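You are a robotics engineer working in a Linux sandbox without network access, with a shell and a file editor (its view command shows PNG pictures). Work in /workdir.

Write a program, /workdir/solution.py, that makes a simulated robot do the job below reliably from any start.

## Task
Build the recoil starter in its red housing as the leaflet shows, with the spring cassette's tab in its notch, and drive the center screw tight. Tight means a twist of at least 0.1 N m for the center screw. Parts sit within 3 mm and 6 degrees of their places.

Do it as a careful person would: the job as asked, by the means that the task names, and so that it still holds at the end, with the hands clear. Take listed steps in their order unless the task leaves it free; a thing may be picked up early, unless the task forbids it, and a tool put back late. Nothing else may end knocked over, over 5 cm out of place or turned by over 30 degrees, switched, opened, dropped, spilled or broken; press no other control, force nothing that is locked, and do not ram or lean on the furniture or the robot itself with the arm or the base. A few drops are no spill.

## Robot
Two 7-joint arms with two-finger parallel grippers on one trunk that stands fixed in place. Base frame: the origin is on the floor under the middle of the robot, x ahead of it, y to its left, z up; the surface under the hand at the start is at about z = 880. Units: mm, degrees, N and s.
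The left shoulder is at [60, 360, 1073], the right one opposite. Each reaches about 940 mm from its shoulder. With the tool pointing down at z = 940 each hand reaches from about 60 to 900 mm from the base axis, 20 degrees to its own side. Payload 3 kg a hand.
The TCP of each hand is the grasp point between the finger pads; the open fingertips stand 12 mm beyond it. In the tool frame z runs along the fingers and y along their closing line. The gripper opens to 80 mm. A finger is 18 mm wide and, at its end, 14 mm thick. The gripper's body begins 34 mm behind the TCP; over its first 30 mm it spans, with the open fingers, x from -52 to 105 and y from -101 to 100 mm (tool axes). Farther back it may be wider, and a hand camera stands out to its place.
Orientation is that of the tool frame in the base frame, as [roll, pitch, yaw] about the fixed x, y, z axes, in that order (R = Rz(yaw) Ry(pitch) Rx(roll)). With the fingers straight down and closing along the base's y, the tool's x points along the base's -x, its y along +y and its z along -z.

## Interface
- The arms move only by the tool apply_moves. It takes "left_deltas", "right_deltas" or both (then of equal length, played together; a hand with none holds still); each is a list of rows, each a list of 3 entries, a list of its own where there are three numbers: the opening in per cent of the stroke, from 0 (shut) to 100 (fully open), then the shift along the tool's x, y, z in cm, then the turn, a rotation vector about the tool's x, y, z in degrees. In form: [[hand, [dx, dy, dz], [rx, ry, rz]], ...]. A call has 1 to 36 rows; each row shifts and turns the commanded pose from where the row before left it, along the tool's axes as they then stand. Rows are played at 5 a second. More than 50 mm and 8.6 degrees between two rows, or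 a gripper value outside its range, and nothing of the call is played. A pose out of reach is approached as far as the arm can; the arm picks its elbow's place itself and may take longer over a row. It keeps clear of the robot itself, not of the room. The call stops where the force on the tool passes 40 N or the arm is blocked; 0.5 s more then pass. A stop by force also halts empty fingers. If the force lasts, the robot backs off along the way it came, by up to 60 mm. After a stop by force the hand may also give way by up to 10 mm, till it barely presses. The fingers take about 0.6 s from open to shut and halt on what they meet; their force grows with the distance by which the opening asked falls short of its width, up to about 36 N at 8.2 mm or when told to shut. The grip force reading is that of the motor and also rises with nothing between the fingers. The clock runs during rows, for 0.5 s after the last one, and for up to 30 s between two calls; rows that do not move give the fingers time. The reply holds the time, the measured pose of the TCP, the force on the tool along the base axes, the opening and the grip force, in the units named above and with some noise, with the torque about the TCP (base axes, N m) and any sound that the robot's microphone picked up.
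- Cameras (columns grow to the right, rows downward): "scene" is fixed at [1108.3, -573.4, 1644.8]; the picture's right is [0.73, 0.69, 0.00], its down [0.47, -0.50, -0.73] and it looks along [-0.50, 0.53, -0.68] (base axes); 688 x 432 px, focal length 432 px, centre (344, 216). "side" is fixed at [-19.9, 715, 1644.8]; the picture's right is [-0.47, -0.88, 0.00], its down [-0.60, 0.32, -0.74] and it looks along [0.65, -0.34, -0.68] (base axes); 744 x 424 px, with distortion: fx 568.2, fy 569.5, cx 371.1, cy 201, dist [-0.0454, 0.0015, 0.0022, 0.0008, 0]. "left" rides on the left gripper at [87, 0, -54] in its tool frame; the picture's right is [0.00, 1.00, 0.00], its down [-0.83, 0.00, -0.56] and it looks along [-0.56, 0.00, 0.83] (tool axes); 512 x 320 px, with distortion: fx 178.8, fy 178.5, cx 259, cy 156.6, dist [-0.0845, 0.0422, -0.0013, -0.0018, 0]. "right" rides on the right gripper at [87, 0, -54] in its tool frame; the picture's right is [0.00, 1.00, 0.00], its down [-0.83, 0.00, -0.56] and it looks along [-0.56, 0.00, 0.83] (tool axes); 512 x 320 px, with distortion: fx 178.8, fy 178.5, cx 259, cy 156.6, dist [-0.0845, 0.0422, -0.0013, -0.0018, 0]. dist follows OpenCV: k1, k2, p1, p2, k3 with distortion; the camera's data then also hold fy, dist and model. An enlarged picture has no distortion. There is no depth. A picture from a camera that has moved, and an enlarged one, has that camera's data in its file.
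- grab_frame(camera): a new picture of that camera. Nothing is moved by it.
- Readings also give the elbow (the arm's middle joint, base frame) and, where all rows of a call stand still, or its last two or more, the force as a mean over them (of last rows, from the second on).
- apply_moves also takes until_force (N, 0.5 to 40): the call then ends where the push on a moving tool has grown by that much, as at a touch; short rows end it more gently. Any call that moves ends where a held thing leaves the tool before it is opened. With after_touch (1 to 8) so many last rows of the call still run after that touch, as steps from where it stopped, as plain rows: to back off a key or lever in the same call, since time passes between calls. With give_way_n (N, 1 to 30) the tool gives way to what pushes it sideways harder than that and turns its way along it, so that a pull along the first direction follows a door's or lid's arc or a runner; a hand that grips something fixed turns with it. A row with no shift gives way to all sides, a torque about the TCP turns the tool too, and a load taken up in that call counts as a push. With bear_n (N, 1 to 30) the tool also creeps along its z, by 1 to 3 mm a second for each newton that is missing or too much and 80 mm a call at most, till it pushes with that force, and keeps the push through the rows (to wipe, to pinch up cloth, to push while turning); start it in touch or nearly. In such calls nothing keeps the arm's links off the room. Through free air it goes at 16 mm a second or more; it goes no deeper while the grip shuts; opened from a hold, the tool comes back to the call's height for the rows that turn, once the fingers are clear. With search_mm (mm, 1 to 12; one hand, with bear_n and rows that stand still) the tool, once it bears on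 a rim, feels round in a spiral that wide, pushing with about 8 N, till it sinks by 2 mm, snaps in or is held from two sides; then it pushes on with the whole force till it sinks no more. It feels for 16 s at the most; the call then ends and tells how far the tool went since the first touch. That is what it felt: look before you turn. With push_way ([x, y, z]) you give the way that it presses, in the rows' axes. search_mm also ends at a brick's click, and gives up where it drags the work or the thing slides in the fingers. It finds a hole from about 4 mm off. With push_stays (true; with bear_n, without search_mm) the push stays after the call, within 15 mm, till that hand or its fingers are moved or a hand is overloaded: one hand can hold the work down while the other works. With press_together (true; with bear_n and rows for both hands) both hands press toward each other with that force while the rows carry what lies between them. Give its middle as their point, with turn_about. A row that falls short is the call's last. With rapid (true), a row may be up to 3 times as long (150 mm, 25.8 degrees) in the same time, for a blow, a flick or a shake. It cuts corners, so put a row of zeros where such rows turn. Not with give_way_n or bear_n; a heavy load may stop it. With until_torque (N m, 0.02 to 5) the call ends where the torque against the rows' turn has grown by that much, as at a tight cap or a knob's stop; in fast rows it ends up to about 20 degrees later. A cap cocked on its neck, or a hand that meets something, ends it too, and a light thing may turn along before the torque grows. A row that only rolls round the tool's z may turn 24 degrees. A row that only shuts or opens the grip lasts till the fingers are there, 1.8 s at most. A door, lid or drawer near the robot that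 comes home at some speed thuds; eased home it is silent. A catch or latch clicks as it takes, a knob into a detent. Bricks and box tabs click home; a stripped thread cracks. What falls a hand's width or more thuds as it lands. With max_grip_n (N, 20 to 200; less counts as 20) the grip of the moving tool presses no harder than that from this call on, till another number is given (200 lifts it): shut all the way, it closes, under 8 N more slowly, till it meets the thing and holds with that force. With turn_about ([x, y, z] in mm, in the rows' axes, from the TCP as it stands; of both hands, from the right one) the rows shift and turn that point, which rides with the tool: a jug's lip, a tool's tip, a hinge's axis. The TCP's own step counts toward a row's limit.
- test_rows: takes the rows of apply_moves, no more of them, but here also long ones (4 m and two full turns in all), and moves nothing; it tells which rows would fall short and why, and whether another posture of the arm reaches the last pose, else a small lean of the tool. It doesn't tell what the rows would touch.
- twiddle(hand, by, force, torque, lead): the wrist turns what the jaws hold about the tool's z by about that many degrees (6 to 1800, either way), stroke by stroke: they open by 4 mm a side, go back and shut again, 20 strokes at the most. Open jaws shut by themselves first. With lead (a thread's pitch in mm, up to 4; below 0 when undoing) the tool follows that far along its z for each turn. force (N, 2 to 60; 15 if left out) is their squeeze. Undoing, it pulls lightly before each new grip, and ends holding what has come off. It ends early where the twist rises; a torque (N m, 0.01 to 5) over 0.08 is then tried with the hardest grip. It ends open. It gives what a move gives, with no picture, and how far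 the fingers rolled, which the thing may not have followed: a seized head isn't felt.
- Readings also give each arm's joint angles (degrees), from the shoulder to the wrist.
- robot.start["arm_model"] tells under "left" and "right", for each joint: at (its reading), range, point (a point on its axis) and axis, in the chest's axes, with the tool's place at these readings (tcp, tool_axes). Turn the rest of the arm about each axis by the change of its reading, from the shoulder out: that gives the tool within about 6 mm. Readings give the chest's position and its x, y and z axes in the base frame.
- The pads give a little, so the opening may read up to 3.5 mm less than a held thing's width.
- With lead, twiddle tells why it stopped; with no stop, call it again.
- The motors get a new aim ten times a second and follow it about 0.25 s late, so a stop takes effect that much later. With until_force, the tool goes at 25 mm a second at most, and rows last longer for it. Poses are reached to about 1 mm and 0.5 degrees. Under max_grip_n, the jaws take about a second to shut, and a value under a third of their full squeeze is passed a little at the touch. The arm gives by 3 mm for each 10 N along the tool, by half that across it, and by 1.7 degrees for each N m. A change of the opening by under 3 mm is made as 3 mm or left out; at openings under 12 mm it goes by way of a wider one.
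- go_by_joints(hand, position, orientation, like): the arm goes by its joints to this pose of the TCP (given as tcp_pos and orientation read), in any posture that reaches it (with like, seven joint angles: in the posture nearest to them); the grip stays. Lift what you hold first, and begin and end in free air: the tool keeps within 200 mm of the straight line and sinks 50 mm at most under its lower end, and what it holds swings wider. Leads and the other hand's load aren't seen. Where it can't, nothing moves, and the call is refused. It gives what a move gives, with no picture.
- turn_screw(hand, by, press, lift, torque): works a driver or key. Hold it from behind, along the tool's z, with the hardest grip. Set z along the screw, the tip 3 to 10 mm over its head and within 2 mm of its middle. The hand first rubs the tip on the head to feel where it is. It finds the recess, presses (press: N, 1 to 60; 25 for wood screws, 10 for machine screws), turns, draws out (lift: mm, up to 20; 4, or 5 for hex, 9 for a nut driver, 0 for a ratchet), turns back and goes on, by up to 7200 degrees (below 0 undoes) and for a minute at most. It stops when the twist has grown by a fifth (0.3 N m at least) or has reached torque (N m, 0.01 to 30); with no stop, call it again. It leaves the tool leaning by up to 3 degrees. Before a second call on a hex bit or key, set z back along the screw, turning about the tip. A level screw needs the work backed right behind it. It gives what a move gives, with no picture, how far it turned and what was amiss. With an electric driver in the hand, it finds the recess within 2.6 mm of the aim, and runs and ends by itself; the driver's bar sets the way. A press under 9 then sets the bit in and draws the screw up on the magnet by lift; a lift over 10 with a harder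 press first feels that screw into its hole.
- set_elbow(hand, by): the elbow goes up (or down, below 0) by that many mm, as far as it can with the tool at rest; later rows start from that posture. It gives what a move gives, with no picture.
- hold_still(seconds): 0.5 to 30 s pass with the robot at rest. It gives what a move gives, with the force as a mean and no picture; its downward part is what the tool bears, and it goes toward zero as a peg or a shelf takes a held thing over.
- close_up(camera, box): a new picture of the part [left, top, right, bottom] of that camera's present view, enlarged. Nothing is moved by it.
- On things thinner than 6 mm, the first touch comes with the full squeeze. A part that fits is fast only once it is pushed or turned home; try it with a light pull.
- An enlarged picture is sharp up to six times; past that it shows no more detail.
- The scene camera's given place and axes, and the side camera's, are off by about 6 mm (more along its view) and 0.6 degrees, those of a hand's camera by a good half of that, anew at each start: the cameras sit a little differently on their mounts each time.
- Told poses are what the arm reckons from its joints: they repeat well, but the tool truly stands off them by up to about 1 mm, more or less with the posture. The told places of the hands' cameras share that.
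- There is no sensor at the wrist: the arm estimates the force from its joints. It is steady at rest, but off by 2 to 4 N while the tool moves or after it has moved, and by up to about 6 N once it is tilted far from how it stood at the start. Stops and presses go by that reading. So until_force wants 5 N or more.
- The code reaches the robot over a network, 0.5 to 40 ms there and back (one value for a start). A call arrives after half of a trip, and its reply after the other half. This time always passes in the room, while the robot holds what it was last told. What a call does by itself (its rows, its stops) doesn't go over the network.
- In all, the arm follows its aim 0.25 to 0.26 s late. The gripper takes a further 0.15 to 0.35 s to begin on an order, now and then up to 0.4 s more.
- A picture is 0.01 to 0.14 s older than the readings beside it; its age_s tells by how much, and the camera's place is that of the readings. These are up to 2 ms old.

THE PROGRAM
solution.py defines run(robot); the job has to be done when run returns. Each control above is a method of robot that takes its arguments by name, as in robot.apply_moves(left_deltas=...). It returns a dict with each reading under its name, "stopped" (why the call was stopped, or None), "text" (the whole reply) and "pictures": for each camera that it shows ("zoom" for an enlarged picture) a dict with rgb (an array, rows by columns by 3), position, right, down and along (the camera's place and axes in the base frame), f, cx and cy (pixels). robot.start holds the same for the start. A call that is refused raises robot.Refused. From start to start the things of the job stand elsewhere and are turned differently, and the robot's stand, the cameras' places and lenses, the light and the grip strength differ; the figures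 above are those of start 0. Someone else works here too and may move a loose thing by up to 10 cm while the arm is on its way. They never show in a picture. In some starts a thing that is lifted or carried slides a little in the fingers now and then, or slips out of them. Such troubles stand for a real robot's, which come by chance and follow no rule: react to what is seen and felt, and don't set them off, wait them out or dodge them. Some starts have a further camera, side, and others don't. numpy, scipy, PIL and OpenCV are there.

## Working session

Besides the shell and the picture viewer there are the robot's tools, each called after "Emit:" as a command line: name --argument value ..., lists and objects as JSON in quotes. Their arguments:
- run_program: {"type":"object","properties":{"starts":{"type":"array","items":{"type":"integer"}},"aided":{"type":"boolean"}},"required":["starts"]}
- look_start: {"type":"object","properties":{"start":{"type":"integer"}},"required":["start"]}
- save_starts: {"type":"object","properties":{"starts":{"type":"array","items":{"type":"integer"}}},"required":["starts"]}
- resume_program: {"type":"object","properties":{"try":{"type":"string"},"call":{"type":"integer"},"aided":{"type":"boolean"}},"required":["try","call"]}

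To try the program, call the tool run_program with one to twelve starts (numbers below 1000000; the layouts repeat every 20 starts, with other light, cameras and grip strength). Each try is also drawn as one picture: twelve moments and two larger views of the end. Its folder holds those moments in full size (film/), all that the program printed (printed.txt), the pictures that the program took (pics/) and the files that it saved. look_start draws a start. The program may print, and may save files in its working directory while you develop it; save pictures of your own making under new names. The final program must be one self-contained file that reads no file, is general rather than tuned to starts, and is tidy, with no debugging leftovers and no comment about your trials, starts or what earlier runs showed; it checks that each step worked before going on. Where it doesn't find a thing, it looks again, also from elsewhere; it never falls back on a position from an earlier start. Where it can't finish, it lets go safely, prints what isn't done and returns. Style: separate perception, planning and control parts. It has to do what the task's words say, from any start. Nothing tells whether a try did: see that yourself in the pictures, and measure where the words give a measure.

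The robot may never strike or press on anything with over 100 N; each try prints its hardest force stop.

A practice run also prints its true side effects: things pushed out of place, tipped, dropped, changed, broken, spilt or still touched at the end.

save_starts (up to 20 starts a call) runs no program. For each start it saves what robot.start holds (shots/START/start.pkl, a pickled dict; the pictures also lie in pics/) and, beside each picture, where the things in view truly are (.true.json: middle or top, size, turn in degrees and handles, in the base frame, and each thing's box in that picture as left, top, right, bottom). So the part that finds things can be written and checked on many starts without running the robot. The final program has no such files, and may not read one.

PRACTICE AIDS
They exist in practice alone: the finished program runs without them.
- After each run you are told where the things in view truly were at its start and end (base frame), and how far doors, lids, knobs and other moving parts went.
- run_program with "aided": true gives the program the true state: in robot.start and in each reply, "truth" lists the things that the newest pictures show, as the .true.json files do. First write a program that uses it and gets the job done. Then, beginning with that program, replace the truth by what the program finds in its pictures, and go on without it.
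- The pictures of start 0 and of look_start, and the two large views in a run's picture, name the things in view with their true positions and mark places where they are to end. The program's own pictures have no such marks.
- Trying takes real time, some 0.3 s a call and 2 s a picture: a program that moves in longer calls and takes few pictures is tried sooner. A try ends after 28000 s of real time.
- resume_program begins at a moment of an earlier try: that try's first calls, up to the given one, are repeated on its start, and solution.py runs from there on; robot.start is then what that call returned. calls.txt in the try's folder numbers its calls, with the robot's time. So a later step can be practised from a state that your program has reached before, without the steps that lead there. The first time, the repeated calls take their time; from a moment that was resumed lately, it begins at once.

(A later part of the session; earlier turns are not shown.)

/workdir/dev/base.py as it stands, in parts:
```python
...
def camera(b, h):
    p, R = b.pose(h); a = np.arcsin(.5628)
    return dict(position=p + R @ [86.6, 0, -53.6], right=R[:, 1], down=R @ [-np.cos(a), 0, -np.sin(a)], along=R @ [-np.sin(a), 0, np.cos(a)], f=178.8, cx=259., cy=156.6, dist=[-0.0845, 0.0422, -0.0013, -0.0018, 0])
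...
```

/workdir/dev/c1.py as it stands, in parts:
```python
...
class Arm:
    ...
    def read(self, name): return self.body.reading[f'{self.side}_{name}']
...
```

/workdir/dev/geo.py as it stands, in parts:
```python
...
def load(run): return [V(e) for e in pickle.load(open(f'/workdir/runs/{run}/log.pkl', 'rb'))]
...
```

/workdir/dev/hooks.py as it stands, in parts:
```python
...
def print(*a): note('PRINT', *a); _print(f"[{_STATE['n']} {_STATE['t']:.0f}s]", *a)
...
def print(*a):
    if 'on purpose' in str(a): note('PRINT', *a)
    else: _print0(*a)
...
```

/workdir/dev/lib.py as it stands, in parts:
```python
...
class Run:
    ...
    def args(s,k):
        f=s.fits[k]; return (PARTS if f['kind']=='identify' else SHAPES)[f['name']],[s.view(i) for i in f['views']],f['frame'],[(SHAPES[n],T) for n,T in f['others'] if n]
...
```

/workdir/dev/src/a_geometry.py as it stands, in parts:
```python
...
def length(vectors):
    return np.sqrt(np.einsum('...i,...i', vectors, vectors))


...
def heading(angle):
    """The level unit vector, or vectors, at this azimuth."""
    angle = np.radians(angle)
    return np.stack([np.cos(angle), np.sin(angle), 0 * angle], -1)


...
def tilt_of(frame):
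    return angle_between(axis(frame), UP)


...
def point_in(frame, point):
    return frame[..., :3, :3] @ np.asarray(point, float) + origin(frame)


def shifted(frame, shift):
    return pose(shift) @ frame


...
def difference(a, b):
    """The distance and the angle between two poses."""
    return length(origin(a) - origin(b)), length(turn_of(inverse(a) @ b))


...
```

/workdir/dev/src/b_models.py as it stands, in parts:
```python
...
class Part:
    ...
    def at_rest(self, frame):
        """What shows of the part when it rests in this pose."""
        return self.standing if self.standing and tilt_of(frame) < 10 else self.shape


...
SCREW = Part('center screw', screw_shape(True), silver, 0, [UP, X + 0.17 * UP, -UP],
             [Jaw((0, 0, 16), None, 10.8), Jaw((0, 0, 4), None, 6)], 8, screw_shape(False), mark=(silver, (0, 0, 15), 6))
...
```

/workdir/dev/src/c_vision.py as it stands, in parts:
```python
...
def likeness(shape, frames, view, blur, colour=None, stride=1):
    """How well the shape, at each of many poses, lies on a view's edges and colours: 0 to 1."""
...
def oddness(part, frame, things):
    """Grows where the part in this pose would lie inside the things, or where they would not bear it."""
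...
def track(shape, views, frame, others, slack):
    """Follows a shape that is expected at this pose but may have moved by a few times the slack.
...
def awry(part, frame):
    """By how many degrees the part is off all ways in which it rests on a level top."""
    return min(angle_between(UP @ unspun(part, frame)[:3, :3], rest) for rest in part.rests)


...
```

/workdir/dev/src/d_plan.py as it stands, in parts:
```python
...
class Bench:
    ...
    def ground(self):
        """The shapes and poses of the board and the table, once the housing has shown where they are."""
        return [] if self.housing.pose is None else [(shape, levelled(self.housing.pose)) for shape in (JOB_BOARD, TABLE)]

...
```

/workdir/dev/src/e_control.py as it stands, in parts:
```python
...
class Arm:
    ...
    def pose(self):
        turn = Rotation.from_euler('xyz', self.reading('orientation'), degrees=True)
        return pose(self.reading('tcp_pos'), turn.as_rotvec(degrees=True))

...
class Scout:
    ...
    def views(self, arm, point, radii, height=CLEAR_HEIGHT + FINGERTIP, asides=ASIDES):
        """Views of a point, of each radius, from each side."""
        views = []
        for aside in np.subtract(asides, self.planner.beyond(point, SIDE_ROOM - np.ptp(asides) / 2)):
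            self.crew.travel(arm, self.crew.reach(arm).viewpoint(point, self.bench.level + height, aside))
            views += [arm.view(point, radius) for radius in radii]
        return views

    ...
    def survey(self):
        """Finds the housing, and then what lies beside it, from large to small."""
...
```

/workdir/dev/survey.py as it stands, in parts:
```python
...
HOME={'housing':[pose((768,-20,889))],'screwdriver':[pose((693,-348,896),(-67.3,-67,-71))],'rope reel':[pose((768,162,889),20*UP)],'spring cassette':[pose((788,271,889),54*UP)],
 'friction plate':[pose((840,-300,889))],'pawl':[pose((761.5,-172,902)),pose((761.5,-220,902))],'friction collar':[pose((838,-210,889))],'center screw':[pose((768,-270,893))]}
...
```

View /tmp/m.png

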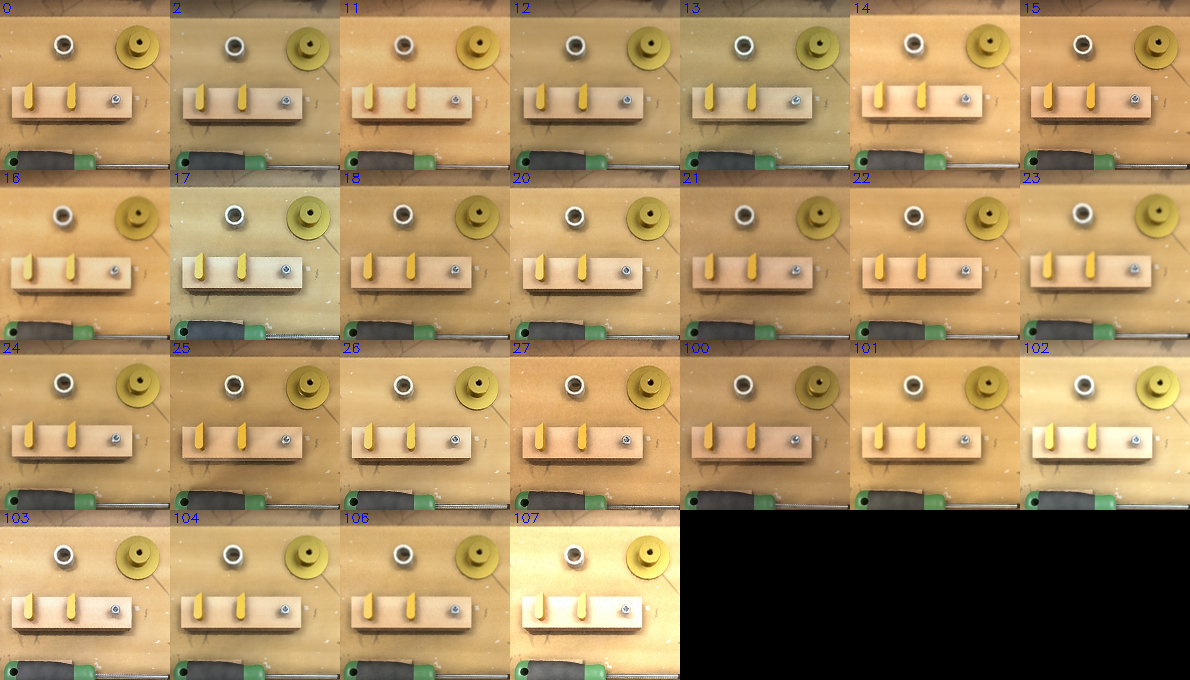

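```bash
cd /workdir; cat > /tmp/s1.py <<'EOF'
exec(open('/workdir/dev/survey.py').read())
rows=[]
for d in sorted(glob.glob('runs/0*_start*')):
    try: r=Run(d[5:]); r.views[5]['tags']
    except Exception: continue
    for k,f in enumerate(r.fits):
        if f['kind']!='identify' or f['support']<0.35: continue
        part,V,_,O=r.args(k); T=f['pose']; m=point_in(T,part.shape.middle)
        tr=[t for v in V for t in (v.e['truth'] or []) if part.name.split()[-1] in t['name'] and not (part is SCREW and 'driver' in t['name'])]
        home=min(difference(H,T)[0] for H in HOME[part.name])<4
        if home: lab='home'
        elif V[0].e['truth'] is None: continue
        else:
            dist=min([length(m-np.array(t['centre'])) for t in tr],default=999)
            lab='true' if dist<max(6,part.shape.radius/3) else 'false' if dist>part.shape.radius+10 else 'near'
        if lab=='home' and not part.small and k%3: continue
        s=part.at_rest(T); fits=[track(s,[v],T,O,(1,1,.5,.5)) for v in V]
        sup=[x.support for x in fits]
        lk=[likeness(s,x.pose[None],v,.35)[0] for x,v in zip(fits,V)]
        lc=[likeness(s,x.pose[None],v,.35,part.colour)[0] for x,v in zip(fits,V)]
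        ch=[likeness(s,shifted(x.pose,(heading(np.arange(0,360,45))*2.5)@v.camera[:3,:3].T),v,.35).mean() for x,v in zip(fits,V)]
        dis=length(point_in(fits[0].pose,part.shape.middle)-point_in(fits[1].pose,part.shape.middle))
        rows.append(dict(run=r.name,k=k,part=part.name,lab=lab,sup=sup,lk=lk,lc=lc,ch=ch,dis=dis,odd=oddness(part,T,O+ground(O)),awry=awry(part,T),tilt=tilt_of(T),at=m))
pickle.dump(rows,open('/tmp/rows.pkl','wb')); print(len(rows))
EOF
OMP_NUM_THREADS=1 python3 /tmp/s1.py; cat > /tmp/s2.py <<'EOF'
import pickle,numpy as np
R=pickle.load(open('/tmp/rows.pkl','rb'))
stats={'sup':lambda r:np.mean(r['sup']),'minsup':lambda r:min(r['sup']),'lk':lambda r:np.mean(r['lk']),'lc':lambda r:np.mean(r['lc']),'lk-ch':lambda r:np.mean(r['lk'])-np.mean(r['ch']),'ch':lambda r:np.mean(r['ch']),'dis':lambda r:r['dis']}
for p in sorted({r['part'] for r in R}):
    for lab in ('home','true','false'):
        L=[r for r in R if r['part']==p and r['lab']==lab]
        if L: print(p[-8:].ljust(8),lab.ljust(5),str(len(L)).rjust(3),' '.join('%s %.2f/%.2f/%.2f'%(n,*np.percentile([f(r) for r in L],[0,50,100])) for n,f in stats.items()))
EOF
python3 /tmp/s2.py
```

```text
600
er screw home   42 sup 0.82/0.92/0.98 minsup 0.74/0.89/0.97 lk 0.52/0.63/0.68 lc 0.43/0.50/0.60 lk-ch 0.38/0.48/0.53 ch 0.13/0.15/0.16 dis 0.17/0.53/4.41
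er screw true   12 sup 0.70/0.80/1.00 minsup 0.46/0.78/0.99 lk 0.36/0.52/0.76 lc 0.20/0.39/0.63 lk-ch 0.23/0.34/0.62 ch 0.13/0.16/0.21 dis 0.09/0.38/5.51
er screw false  43 sup 0.35/0.50/0.70 minsup 0.21/0.41/0.64 lk 0.20/0.31/0.58 lc 0.07/0.21/0.43 lk-ch 0.05/0.13/0.42 ch 0.09/0.16/0.25 dis 0.10/1.90/10.47
n collar home   50 sup 0.65/0.86/0.91 minsup 0.58/0.84/0.90 lk 0.54/0.70/0.72 lc 0.42/0.55/0.61 lk-ch 0.30/0.39/0.43 ch 0.24/0.30/0.33 dis 0.31/0.87/2.78
n collar true    7 sup 0.72/0.86/0.89 minsup 0.69/0.82/0.88 lk 0.52/0.69/0.70 lc 0.37/0.50/0.63 lk-ch 0.31/0.40/0.41 ch 0.21/0.30/0.32 dis 0.28/0.95/2.53
n collar false 125 sup 0.32/0.55/0.77 minsup 0.06/0.51/0.75 lk 0.17/0.39/0.66 lc 0.15/0.35/0.66 lk-ch 0.06/0.24/0.45 ch 0.06/0.12/0.36 dis 0.03/1.04/9.44
on plate home    5 sup 0.80/0.88/0.91 minsup 0.73/0.83/0.89 lk 0.62/0.69/0.75 lc 0.55/0.62/0.68 lk-ch 0.41/0.48/0.55 ch 0.19/0.21/0.22 dis 1.18/2.24/3.78
on plate true    5 sup 0.80/0.86/0.90 minsup 0.77/0.84/0.90 lk 0.68/0.69/0.73 lc 0.51/0.52/0.69 lk-ch 0.47/0.50/0.53 ch 0.18/0.20/0.21 dis 1.64/1.99/4.53
housing  home    6 sup 0.91/0.92/0.93 minsup 0.90/0.92/0.93 lk 0.64/0.66/0.68 lc 0.49/0.51/0.54 lk-ch 0.28/0.32/0.33 ch 0.34/0.35/0.36 dis 0.52/0.90/1.16
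pawl     home   94 sup 0.88/0.99/1.00 minsup 0.84/0.98/1.00 lk 0.65/0.71/0.73 lc 0.50/0.68/0.73 lk-ch 0.48/0.55/0.59 ch 0.14/0.16/0.18 dis 0.12/0.74/4.10
pawl     true   48 sup 0.40/0.94/0.99 minsup 0.39/0.92/0.98 lk 0.30/0.63/0.81 lc 0.24/0.62/0.81 lk-ch 0.15/0.44/0.63 ch 0.12/0.19/0.23 dis 0.10/0.56/3.67
pawl     false  11 sup 0.36/0.57/0.75 minsup 0.25/0.55/0.75 lk 0.28/0.39/0.51 lc 0.25/0.39/0.50 lk-ch 0.14/0.21/0.25 ch 0.08/0.21/0.29 dis 0.17/1.94/5.74
ope reel home   10 sup 0.76/0.91/0.94 minsup 0.75/0.90/0.93 lk 0.73/0.78/0.79 lc 0.72/0.76/0.79 lk-ch 0.47/0.52/0.54 ch 0.24/0.26/0.27 dis 0.19/0.72/1.87
ope reel true   12 sup 0.71/0.89/0.92 minsup 0.70/0.86/0.91 lk 0.38/0.71/0.74 lc 0.35/0.68/0.74 lk-ch 0.11/0.48/0.52 ch 0.20/0.23/0.27 dis 0.27/0.66/1.71
ope reel false   7 sup 0.51/0.57/0.74 minsup 0.22/0.31/0.70 lk 0.31/0.40/0.53 lc 0.27/0.33/0.47 lk-ch 0.10/0.13/0.20 ch 0.21/0.25/0.36 dis 0.13/0.66/7.35
ewdriver home    9 sup 0.73/0.80/0.88 minsup 0.67/0.75/0.87 lk 0.62/0.66/0.68 lc 0.58/0.61/0.63 lk-ch 0.18/0.22/0.26 ch 0.42/0.44/0.45 dis 0.88/2.04/5.01
ewdriver true   42 sup 0.78/0.82/0.88 minsup 0.69/0.76/0.84 lk 0.63/0.65/0.67 lc 0.58/0.60/0.65 lk-ch 0.19/0.24/0.25 ch 0.40/0.41/0.46 dis 0.14/0.57/3.96
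ewdriver false   6 sup 0.75/0.86/0.91 minsup 0.64/0.81/0.89 lk 0.33/0.68/0.69 lc 0.30/0.62/0.65 lk-ch 0.19/0.23/0.24 ch 0.14/0.45/0.46 dis 0.26/2.89/4.69
cassette home    9 sup 0.72/0.75/0.77 minsup 0.69/0.72/0.75 lk 0.62/0.66/0.76 lc 0.51/0.55/0.70 lk-ch 0.21/0.23/0.28 ch 0.40/0.42/0.49 dis 0.12/0.84/3.19
cassette true   39 sup 0.64/0.75/0.88 minsup 0.60/0.73/0.84 lk 0.53/0.71/0.78 lc 0.38/0.65/0.75 lk-ch 0.17/0.26/0.29 ch 0.30/0.47/0.50 dis 0.23/0.77/4.02
cassette false  12 sup 0.37/0.56/0.80 minsup 0.32/0.45/0.77 lk 0.14/0.43/0.70 lc 0.07/0.40/0.64 lk-ch 0.02/0.24/0.34 ch 0.12/0.17/0.44 dis 0.16/0.93/5.14
```

```bash
cd /workdir; ls; ls dev; wc -l dev/src/*; cat dev/src/a_geometry.py
```

```text
dev
mont.py
pics
runs
shots
solution.py
start0
ba1.pkl
ba2.pkl
base.py
brief.sh
build.sh
c1.py
cal.pkl
cal0.pkl
carry.py
drops.py
dropset.py
ds.py
e1.py
e10.py
e2.py
e3.py
e4.py
e5.py
e6.py
e7.py
e8.py
e9.py
edit.py
ev.sh
fall.py
g1.py
g2.py
g3.py
g4.py
geo.py
hooks.py
lib.py
mkdrop.sh
par.py
pecks.py
plans.py
resume.py
src
src_v1
src_v2
src_v3
strokes.py
survey.py
  277 dev/src/a_geometry.py
  250 dev/src/b_models.py
  380 dev/src/c_vision.py
  500 dev/src/d_plan.py
  630 dev/src/e_control.py
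 2037 total
"""Builds the recoil starter in its housing and drives the center screw tight.

The file has five parts: geometry, the models of the parts and of the hand,
perception, planning and control.  Units are mm, degrees, N and N m; a pose is
a 4 x 4 matrix, in the base frame unless its name says otherwise.
"""
import itertools
from contextlib import suppress
from dataclasses import dataclass, field, replace
from functools import cache, partial, reduce

import cv2
import numpy as np
from scipy.spatial.transform import Rotation

# ---------------------------------------------------------------------------
# Geometry
# ---------------------------------------------------------------------------

X, Y, UP = np.eye(3)
inverse = np.linalg.inv


def length(vectors):
    return np.sqrt(np.einsum('...i,...i', vectors, vectors))


def unit(vectors):
    return vectors / (length(vectors)[..., None] + 1e-12)


def wrapped(angle, middle=0.0):
    """The same angle, within half a turn of the middle."""
    return (angle - middle + 180) % 360 - 180 + middle


def heading(angle):
    """The level unit vector, or vectors, at this azimuth."""
    angle = np.radians(angle)
    return np.stack([np.cos(angle), np.sin(angle), 0 * angle], -1)


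def azimuth(vector):
    return np.degrees(np.arctan2(vector[..., 1], vector[..., 0]))


def angle_between(a, b):
    return np.degrees(np.arccos(np.clip(np.sum(unit(a) * unit(b), -1), -1, 1)))


def pose(position=(0, 0, 0), turn=(0, 0, 0)):
    """The pose, or poses, with this position and rotation vector."""
    position, turn = np.broadcast_arrays(np.asarray(position, float), np.asarray(turn, float))
    result = np.tile(np.eye(4), position.shape[:-1] + (1, 1))
    result[..., :3, :3] = Rotation.from_rotvec(np.radians(turn)).as_matrix()
    result[..., :3, 3] = position
    return result


def spun(angle):
    """A turn, or turns, about z."""
    return pose(turn=np.multiply.outer(angle, UP))


def origin(frame):
    return frame[..., :3, 3]


def axis(frame):
    return frame[..., :3, 2]


def turn_of(frame):
    return Rotation.from_matrix(frame[..., :3, :3]).as_rotvec(degrees=True)


def tilt_of(frame):
    return angle_between(axis(frame), UP)


def placed(frame, points):
    """Points given in a frame, in the frame's parent."""
    return np.asarray(points) @ np.swapaxes(frame[..., :3, :3], -1, -2) + origin(frame)[..., None, :]


def point_in(frame, point):
    return frame[..., :3, :3] @ np.asarray(point, float) + origin(frame)


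def shifted(frame, shift):
    return pose(shift) @ frame


def moved_to(frame, position):
    return shifted(frame, np.asarray(position, float) - origin(frame))


def turned(frame, turn, pivot):
    """The frame after a turn, given in its parent's axes, about the pivot."""
    return pose(pivot, turn) @ shifted(frame, -np.asarray(pivot, float))


def swing(start, end):
    """The shortest rotation vector that takes one direction to another."""
    return unit(np.cross(start, end) + 1e-9 * X) * angle_between(start, end)[..., None]


def levelled(frame, pivot=(0, 0, 0)):
    """The frame set upright about one of its own points."""
    return turned(frame, swing(axis(frame), UP), point_in(frame, pivot))


def difference(a, b):
    """The distance and the angle between two poses."""
    return length(origin(a) - origin(b)), length(turn_of(inverse(a) @ b))


def between(start, end, step, angle):
    """Poses on the straight way from start to end, less than this step and this angle apart."""
    shift, turn = origin(end) - origin(start), turn_of(inverse(start) @ end)
    count = int(max(length(shift) / step, length(turn) / angle)) + 1
    return [shifted(start @ pose(turn=turn * share), shift * share) for share in np.arange(1, count + 1) / count]


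def pointing_down(position, yaw=0.0, lean=0.0):
    """A tool pose; at yaw 0 the camera is on the -x side, and a lean lowers the camera."""
    return pose(position, np.multiply.outer(yaw, UP)) @ pose(turn=(180 - lean) * Y)


class Solid:
    """An outline in the xy plane, drawn out along z from low to high."""

    def __init__(self, low, high, centre, reach):
        self.low, self.high, self.centre, self.reach = low, high, np.asarray(centre, float), reach

    def inset(self, xy):
        """How far inside the outline the points lie."""
        raise NotImplementedError

    def depth(self, points):
        """How far inside the solid the points lie; below 0 outside."""
        z = points[..., 2]
        return np.minimum(self.inset(points[..., :2]), np.minimum(z - self.low, self.high - z))

    def hides(self, points, eye):
        """Which of the points the solid hides from the eye."""
        rays = eye - points
        climb = np.where(np.abs(rays[:, 2]) < 1e-6, 1e-6, rays[:, 2])
        slab = np.sort(([self.low, self.high] - points[:, 2:]) / climb[:, None], axis=1)
        run = length(rays[:, :2]) + 1e-6
        nearest = np.sum((self.centre - points[:, :2]) * rays[:, :2], axis=1) / run ** 2
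        enter = np.maximum(np.maximum(slab[:, 0], nearest - self.reach / run), 0)
        leave = np.minimum(np.minimum(slab[:, 1], nearest + self.reach / run), 1)
        shares = np.linspace(enter, leave, 20, axis=1)[..., None]
        return (enter < leave) & (self.depth(points[:, None] + shares * rays[:, None]).max(1) > 0.1)


class Round(Solid):
    """A cylinder, or with a bore a tube."""

    def __init__(self, radius, low, high, bore=0.0, centre=(0, 0)):
        super().__init__(low, high, centre, radius)
        self.radius, self.bore = radius, bore

    def inset(self, xy):
        away = length(xy - self.centre)
        return np.minimum(self.radius - away, away - self.bore) if self.bore else self.radius - away


class Prism(Solid):
    """A convex prism with its corners in order, either way round."""

    def __init__(self, corners, low, high):
        self.corners = np.array(corners, float)
        centre = self.corners.mean(0)
        super().__init__(low, high, centre, length(self.corners - centre).max())
        sides = np.roll(self.corners, -1, 0) - self.corners
        self.normals = unit(sides[:, ::-1] * [1, -1])
        self.normals *= np.sign(np.sum((self.corners - centre) * self.normals, 1))[:, None]

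    def inset(self, xy):
        return reduce(np.minimum, (corner @ normal - xy @ normal for corner, normal in zip(self.corners, self.normals)))


def box(x, y, z):
    """A prism from its spans along the three axes."""
    return Prism([(x[0], y[0]), (x[1], y[0]), (x[1], y[1]), (x[0], y[1])], *z)


def circle(radius, z, count, faces=(1, 1), centre=(0, 0), arc=(0, 360)):
    """Edge samples on a circle.

    A sample is its point, its tangent and the normals of the two faces that
    meet there.  The faces are given as: outward (1), inward (-1) or no wall
    (0), and upward (1) or downward (-1).
    """
    outward = heading(arc[0] + (np.arange(count) + 0.5) / count * (arc[1] - arc[0]))
    points = outward * radius + [*centre, z]
    return np.stack([points, np.cross(UP, outward), faces[0] * outward, faces[1] * UP + 0 * outward], 1)


def line(start, end, count, first=UP, second=UP):
    """Edge samples on a straight edge between faces with these normals."""
    start, end = np.array(start, float), np.array(end, float)
    points = start + (np.arange(count)[:, None] + 1) / (count + 1) * (end - start)
    return np.stack(np.broadcast_arrays(points, unit(end - start), first, second), 1)


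def outline(prism, z, side, spacing, sides=None):
    """Edge samples round a prism's upper (1) or lower (-1) face."""
    ends = np.roll(prism.corners, -1, 0)
    return np.vstack([line([*prism.corners[k], z], [*ends[k], z],
                           max(1, round(length(ends[k] - prism.corners[k]) / spacing)),
                           [*prism.normals[k], 0], side * UP)
                      for k in sides or range(len(ends))])


def upright(prism, corner, count):
    """Edge samples along one corner of a prism."""
    xy = prism.corners[corner]
    return line([*xy, prism.low], [*xy, prism.high], count,
                [*prism.normals[corner - 1], 0], [*prism.normals[corner], 0])


class Shape:
    """A rigid thing: its solids, its sharp edges and the cylinders whose flanks show."""

    def __init__(self, solids, edges=(), flanks=()):
        self.solids, self.flanks = solids, flanks
        self.edges = np.vstack([np.zeros((0, 4, 3)), *edges])
        lows = np.min([[*(s.centre - s.reach), s.low] for s in solids], 0)
        highs = np.max([[*(s.centre + s.reach), s.high] for s in solids], 0)
        cloud = np.random.default_rng(0).uniform(lows, highs, (20000, 3))
        depths = self.depth(cloud)
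        self.core, self.hull = cloud[depths > 0.5][:30], cloud[(depths > -0.3) & (depths < 0.3)][:500]
        self.middle = (self.hull.min(0) + self.hull.max(0)) / 2
        self.radius = length(self.hull - self.middle).max()

    def depth(self, points):
        return np.max([solid.depth(points) for solid in self.solids], 0)

    def hides(self, points, eye):
        return np.any([solid.hides(points, eye) for solid in self.solids], 0)

    def contours(self, eyes, stride=1):
        """For each eye: points and tangents of all contours, and which of them face it."""
        edges = self.edges[::stride]
        points, tangents = (np.broadcast_to(edges[:, k], (len(eyes), len(edges), 3)) for k in (0, 1))
        facing = np.maximum(*(eyes @ edges[:, k].T - np.sum(edges[:, 0] * edges[:, k], 1) for k in (2, 3))) > 1
        pieces = [(points, tangents, facing)]
        for solid, count in self.flanks:
            away = eyes[:, :2] - solid.centre
            spread = np.degrees(np.arccos(np.minimum(solid.radius / length(away), 1)))
            heights = np.linspace(solid.low, solid.high, max(1, count // stride) + 2)[1:-1, None] * UP
            for sign in (-1, 1):
                flank = (heading(azimuth(away) + sign * spread) * solid.radius + [*solid.centre, 0])[:, None] + heights
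                pieces.append((flank, UP + 0 * flank, (spread[:, None] + 0 * flank[..., 0]) > 60))
        return tuple(np.concatenate(piece, 1) for piece in zip(*pieces))


def lowest(shape, frame):
    return placed(frame, shape.hull)[..., 2].min(-1)


def gaps(points, things, floor=-np.inf):
    """How far each point stays from the things and from the floor; 10 at most."""
    flat = points.reshape(-1, 3)
    result = np.minimum(flat[:, 2] - floor, 10)
    spread = length(flat - flat[0]).max()
    for shape, frame in things:
        back = inverse(frame)
        solids = [solid for solid in shape.solids if solid.depth(point_in(back, flat[0])) > -spread - 10]
        local = placed(back, flat) if solids else None
        for solid in solids:
            near = np.nonzero((local[:, 2] < solid.high + 10) & (local[:, 2] > solid.low - 10))[0]
            result[near] = np.minimum(result[near], -solid.depth(local[near]))
    return result.reshape(points.shape[:-1])
```

```bash
cd /workdir; cat dev/src/b_models.py
```

```text
# ---------------------------------------------------------------------------
# Models of the hand and of the parts
# ---------------------------------------------------------------------------

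FINGERTIP = 12.0
FULL_OPENING = 80.0
FINGER_AXES = pose(turn=np.full(3, 120 / np.sqrt(3)))  # has its z along the tool's x


def finger_shape(opening):
    """Both fingers at an opening, as the hand camera sees them, in FINGER_AXES."""
    solids, edges = [], []
    for side in (-1, 1):
        def at(x, outward, z):
            return side * (opening / 2 + outward), z, x

        for corners in ([(0, -5.3), (0, 9.8), (14.2, 9.8), (14.2, -5.3)], [(8.2, -5.3), (15, -5.3), (36, -34), (20, -34)]):
            solids.append(Prism([at(0, *corner)[:2] for corner in corners], -8.6, 8.6))
        for start, end, count in (((8.7, 9.39, -5.37), (8.7, 9.39, 8), 12),
                                  ((8.7, 14.32, -5.37), (8.7, 14.28, 8), 8),
                                  ((8.7, 2, 9.67), (8.7, 13, 9.89), 10),
                                  ((8.7, 1.5, -5.37), (8.7, 7.5, -5.37), 6),
                                  ((8.7, 8.01, -5.37), (-8.7, 8.01, -5.37), 10),
                                  ((-8.7, 1, -5.39), (-8.7, 7, -5.47), 8)):
            edges.append(line(at(*start), at(*end), count))
    return Shape(solids, edges)


def lattice(*values):
    return np.array(list(itertools.product(*values)), float)


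def finger_points(opening):
    """Points all over both fingers, in the tool frame."""
    layers = [(7, 0, 12, FINGERTIP), *((8.7, 0, 14, z) for z in (10, 5, 0, -5)),
              (9.4, 9, 19, -10), (10, 11, 24, -15), (10.5, 14, 29, -21), (11, 18, 34, -28)]
    one = np.vstack([lattice(np.linspace(-half, half, 5), np.linspace(inner, outer, 3), (z,))
                     for half, inner, outer, z in layers]) + Y * opening / 2
    return np.vstack([one, one * [1, -1, 1]])


PALM = Shape([box((-52, 52), (-100, 100), (-95, -34)), box((52, 105), (-30, 30), (-80, -38)), Round(60, -220, -95)])
PALM_POINTS = np.vstack([lattice(np.linspace(-52, 52, 7), np.linspace(-100, 100, 11), (-34,)),
                         lattice((70, 88, 105), (-30, 0, 30), (-40,)),
                         lattice((-55, 0, 55), (-100, -50, 0, 50, 100), (-64,)),
                         lattice((-60, 0, 60), (-60, 0, 60), (-110, -160, -210))])


EARS = {angle: heading(angle)[:2] * 81.9 for angle in (0, 120, 240)}
PULL_HANDLE = heading(60) * 105 + heading(150) * np.linspace(-25, 25, 9)[:, None] + 20 * UP


def housing_shape():
    """The origin is under the post, on the board; the notch faces -x."""
    post = Round(7.9, 5, 47)
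    pull = Prism((heading(60) * [[98], [113], [113], [98]] + heading(150) * [[-35], [-35], [35], [35]])[:, :2], 5, 32)
    solids = [Round(74.9, 0, 5), Round(74.9, 5, 33.9, 71.2), Round(32.5, 5, 8.85, 28.6), post, Round(5, 46, 51.8), pull]
    edges = [circle(74.9, 33.9, 60), circle(71.2, 33.9, 60, (-1, 1)), circle(4.3, 52.15, 16), circle(3.05, 52.15, 12, (-1, 1)),
             circle(28.56, 8.85, 24, (-1, 1), arc=(-165, 165)), circle(32.5, 8.85, 24, arc=(-165, 165))]
    for angle, centre in EARS.items():
        solids += [Round(9.9, 30, 33.75, centre=centre), Round(3.5, 0, 38, centre=centre)]
        edges.append(circle(9.9, 33.75, 14, centre=centre, arc=(angle - 100, angle + 100)))
    for angle in range(0, 360, 15):
        edges += [line(*(heading(angle + side) * [[41.96], [64.91]] + 5.45 * UP), 2) for side in (-3.24, 3.24)]
        edges += [circle(radius, 5.45, 1, (0, 1), arc=(angle - 1, angle + 1)) for radius in (41.96, 64.91)]
    return Shape(solids, edges, [(post, 8)])


def cassette_shape():
    """The tab points along -x."""
    case, tab = Round(27.9, 0, 9.4, 8.6), box((-37.7, -26), (-4.55, 4.55), (0, 8.8))
    edges = [circle(27.87, 9.7, 40), circle(27.87, 0, 30, (1, -1)), circle(25.16, 10.1, 50, (0, 1)),
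             circle(10.07, 10.1, 20, (0, 1)), outline(tab, 8.8, 1, 1.2, (0, 2, 3)), upright(tab, 0, 3), upright(tab, 3, 3)]
    return Shape([case, tab], edges, [(case, 4)])


PAWL_HOLE = np.array([8.16, 18.92])


def reel_shape():
    ribs = [box(side * np.array(x), side * np.array(y), (22.75, 26.8))
            for side in (-1, 1) for x, y in (((-1, 9.2), (-26.8, -24.6)), ((7, 12), (-13.3, -11.1)))]
    solids = [Round(57.9, 0, 13.3, 8.3), Round(28.9, 13.3, 22.75, 8.3), *ribs]
    edges = [circle(57.9, 13.3, 80), circle(28.9, 22.75, 40), circle(8.32, 22.75, 20, (-1, 1))]
    return Shape(solids, edges + [circle(3.64, 22.75, 20, (-1, 1), side * PAWL_HOLE) for side in (-1, 1)])


def collar_shape():
    tube = Round(11.44, 0, 9.3, 8.59)
    edges = [circle(10.94, 9.67, 32), circle(9.13, 9.67, 28, (-1, 1)), circle(11.44, 0.3, 32, (1, -1)), circle(8.59, 0.3, 24, (-1, -1))]
    return Shape([tube], edges, [(tube, 6)])


def pawl_shape(with_pin):
    """The origin is where the pin leaves the body; the blade points along x."""
    heel, pin = Round(4.6, 0, 9.05), Round(3.5, -6.75, 0)
    blade = Prism([(0, -4.6), (24.95, -4.35), (19, 3.5), (0, 4.6)], 0, 9.05)
    edges = [upright(blade, 1, 6), upright(blade, 2, 4)]
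    for z, side in ((0, -1), (9.05, 1)):
        edges += [circle(4.6, z, 10, (1, side), arc=(90, 270)), outline(blade, z, side, 1.9, (0, 1, 2))]
    if with_pin:
        return Shape([heel, blade, pin], edges + [circle(3.5, -6.75, 14, (1, -1))], [(heel, 6), (pin, 6)])
    return Shape([heel, blade], edges, [(heel, 6)])


def plate_shape():
    hub = Round(12.9, 2.3, 10.6, 3.9)
    edges = [circle(26.9, 2, 60), circle(26.9, 0, 30, (0, -1)), circle(12.9, 10.9, 36), circle(3.95, 10.9, 16, (-1, 1))]
    return Shape([Round(26.9, 0, 2), hub], edges, [(hub, 4)])


def screw_shape(with_shank):
    """The origin is at the tip."""
    head, shank = Round(5.38, 13.7, 17.3), Round(3, 0, 13.7)
    edges = [circle(4.39, 17.8, 24), circle(5.38, 13.7, 24, (1, -1))]
    if with_shank:
        return Shape([head, shank], edges + [circle(3, 0.4, 14, (1, -1))], [(head, 4), (shank, 10)])
    return Shape([head], edges, [(head, 4)])


def driver_shape():
    """The origin is at the tip; z runs up the shaft."""
    flanks = [(Round(2.9, 4, 14.7), 10), (Round(2.7, 14.7, 100), 16), (Round(12.5, 106, 124), 8),
              (Round(15.3, 138, 146), 2), (Round(16.1, 156, 194), 14)]
    solids = [Round(2.4, 0.8, 100), Round(11.8, 101, 205), Round(15.3, 140, 200)]
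    edges = [circle(1, 0.6, 6, (1, -1)), circle(2.6, 14.75, 8, (1, 0)), circle(12.1, 125.6, 20, (1, 0)), circle(15.9, 191.3, 24, (1, 0))]
    return Shape(solids, edges, flanks)


BOARD_THICKNESS = 9.0
# The board that the housing is pegged to, with its rack and the screwdriver's rails, in the housing's frame.
JOB_BOARD = Shape([box((-112, 112), (-345, 345), (-BOARD_THICKNESS, 0)), box((-18.5, 18.5), (-270.5, -129.5), (0, 13)),
                   box((-94, -91), (-204, -133), (0, 4.5)), box((-57, -54), (-204, -133), (0, 4.5))])
TABLE = Shape([box((-700, 700), (-1200, 1200), (-60, -BOARD_THICKNESS))])
# A hand also keeps from under the housing's ears, and from beyond the board's ends, where tall things may stand.
KEEP_OUT = Shape([*(Round(10, 0, 34, centre=centre) for centre in EARS.values()),
                  *(box((-200, 200), span, (20, 400)) for span in ((405, 600), (-600, -405)))])
# What is pushed about on the reel must not get over the gap round it.
REEL_GAP = Shape([Round(72, 5, 60, 56)])


# Colours are judged against the fingers' white, by the logarithms of red over
# green, of green over blue and of green itself.

def red(redness, yellowness, lightness):
    return redness > 0.45


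def green(redness, yellowness, lightness):
    return (redness < -0.15) & (yellowness > 0.12)


def yellow(redness, yellowness, lightness):
    return (yellowness > 0.27 + 1.05 * redness) & (redness > -0.06) & (redness < 0.5)


def grey(redness, yellowness, lightness):
    return (np.abs(redness) < 0.13) & (np.abs(yellowness) < 0.16)


def silver(redness, yellowness, lightness):
    return grey(redness, yellowness, lightness) & (lightness > -0.6)


def ivory(redness, yellowness, lightness):
    return (redness > -0.03) & (redness < 0.16) & (yellowness > -0.02) & (yellowness < 0.22) & (lightness > -0.75)


def steel(redness, yellowness, lightness):
    return (np.abs(redness) < 0.16) & (yellowness < 0.16)


def black(redness, yellowness, lightness):
    """Counts less where it glares."""
    return steel(redness, yellowness, lightness) * np.clip(-lightness / 0.5, 0, 1)


def bright_steel(redness, yellowness, lightness):
    """Counts more, the lighter and bluer it is than black plastic."""
    return steel(redness, yellowness, lightness) * np.exp(np.minimum(lightness - 3 * yellowness, 0))


def handle_colours(*tones):
    return green(*tones) | grey(*tones)


@dataclass(eq=False)
class Jaw:
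    """A way to pinch a part."""
    point: tuple        # between the pads
    direction: tuple    # of closing; None is any across the part's axis
    width: float
    lean: float = 180   # how far the tool may lean from that axis
    cost: float = 0     # if it holds less well than another


@dataclass(eq=False)
class Part:
    """A kind of thing, and what the program knows about it."""
    name: str
    shape: Shape
    colour: object
    period: float        # it is the same after this turn about z; 0 if it is round
    rests: list          # its own directions that may point up when it lies about
    jaws: list = ()
    entry: float = 0     # how far it slides in its fit until it is seated
    standing: Shape = None  # what shows of it when it stands upright, if that needs a hole
    mark: tuple = None   # colour, middle and radius of the patch by which it is spotted from afar

    def __post_init__(self):
        self.mark = self.mark or (self.colour, self.shape.middle, self.shape.radius)

    @property
    def small(self):
        return self.shape.radius < 20

    @property
    def bare_rests(self):
        """The rests that need no hole."""
        return self.rests[1:] if self.standing else self.rests

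    def at_rest(self, frame):
        """What shows of the part when it rests in this pose."""
        return self.standing if self.standing and tilt_of(frame) < 10 else self.shape


HOUSING = Part('housing', housing_shape(), red, 360, [UP], mark=(red, (0, 0, 20), 75))
CASSETTE = Part('spring cassette', cassette_shape(), steel, 360, [UP, -UP],
                [Jaw((0, 0, 8), None, 56), Jaw((0, 0, 1.5), None, 56, cost=4)], 47, mark=(bright_steel, (0, 0, 8), 25))
REEL = Part('rope reel', reel_shape(), black, 180, [UP], [Jaw((0, 0, 20.5), None, 57.8)], 37)
COLLAR = Part('friction collar', collar_shape(), ivory, 0, [UP, X],
              [Jaw((0, 0, 8), None, 22.9), Jaw((10, 0, 4.8), UP, 9.6)], 14)
PAWL = Part('pawl', pawl_shape(True), yellow, 360, [UP, Y, -Y, -UP],
            [Jaw((10.2, -2.1, 7), heading(-10), 30, 30), Jaw((14, 0, 4.5), UP, 9.1), Jaw((0, 0, -4.5), None, 7),
             Jaw((14, 0, 8), Y, 8.6, cost=8)], 8,
            pawl_shape(False), mark=(yellow, (9, 0, 4), 10))
PLATE = Part('friction plate', plate_shape(), yellow, 0, [UP, -UP],
             [Jaw((0, 0, 9), None, 25.8), Jaw((0, 0, 1), None, 53.8, cost=4)], 4)
SCREW = Part('center screw', screw_shape(True), silver, 0, [UP, X + 0.17 * UP, -UP],
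             [Jaw((0, 0, 16), None, 10.8), Jaw((0, 0, 4), None, 6)], 8, screw_shape(False), mark=(silver, (0, 0, 15), 6))
DRIVER = Part('screwdriver', driver_shape(), handle_colours, 0, [X + 0.05 * UP], [Jaw((0, 0, 168), None, 32.5)],
              mark=(green, (0, 0, 113), 12))

DRIVING_JAW = Jaw((0, 0, 168), None, 32.5, 50)

PLATE_TOP = 10.9
HEAD_UNDERSIDE, HEAD_TOP = 13.7, 17.8
PITCH = 1.0
```

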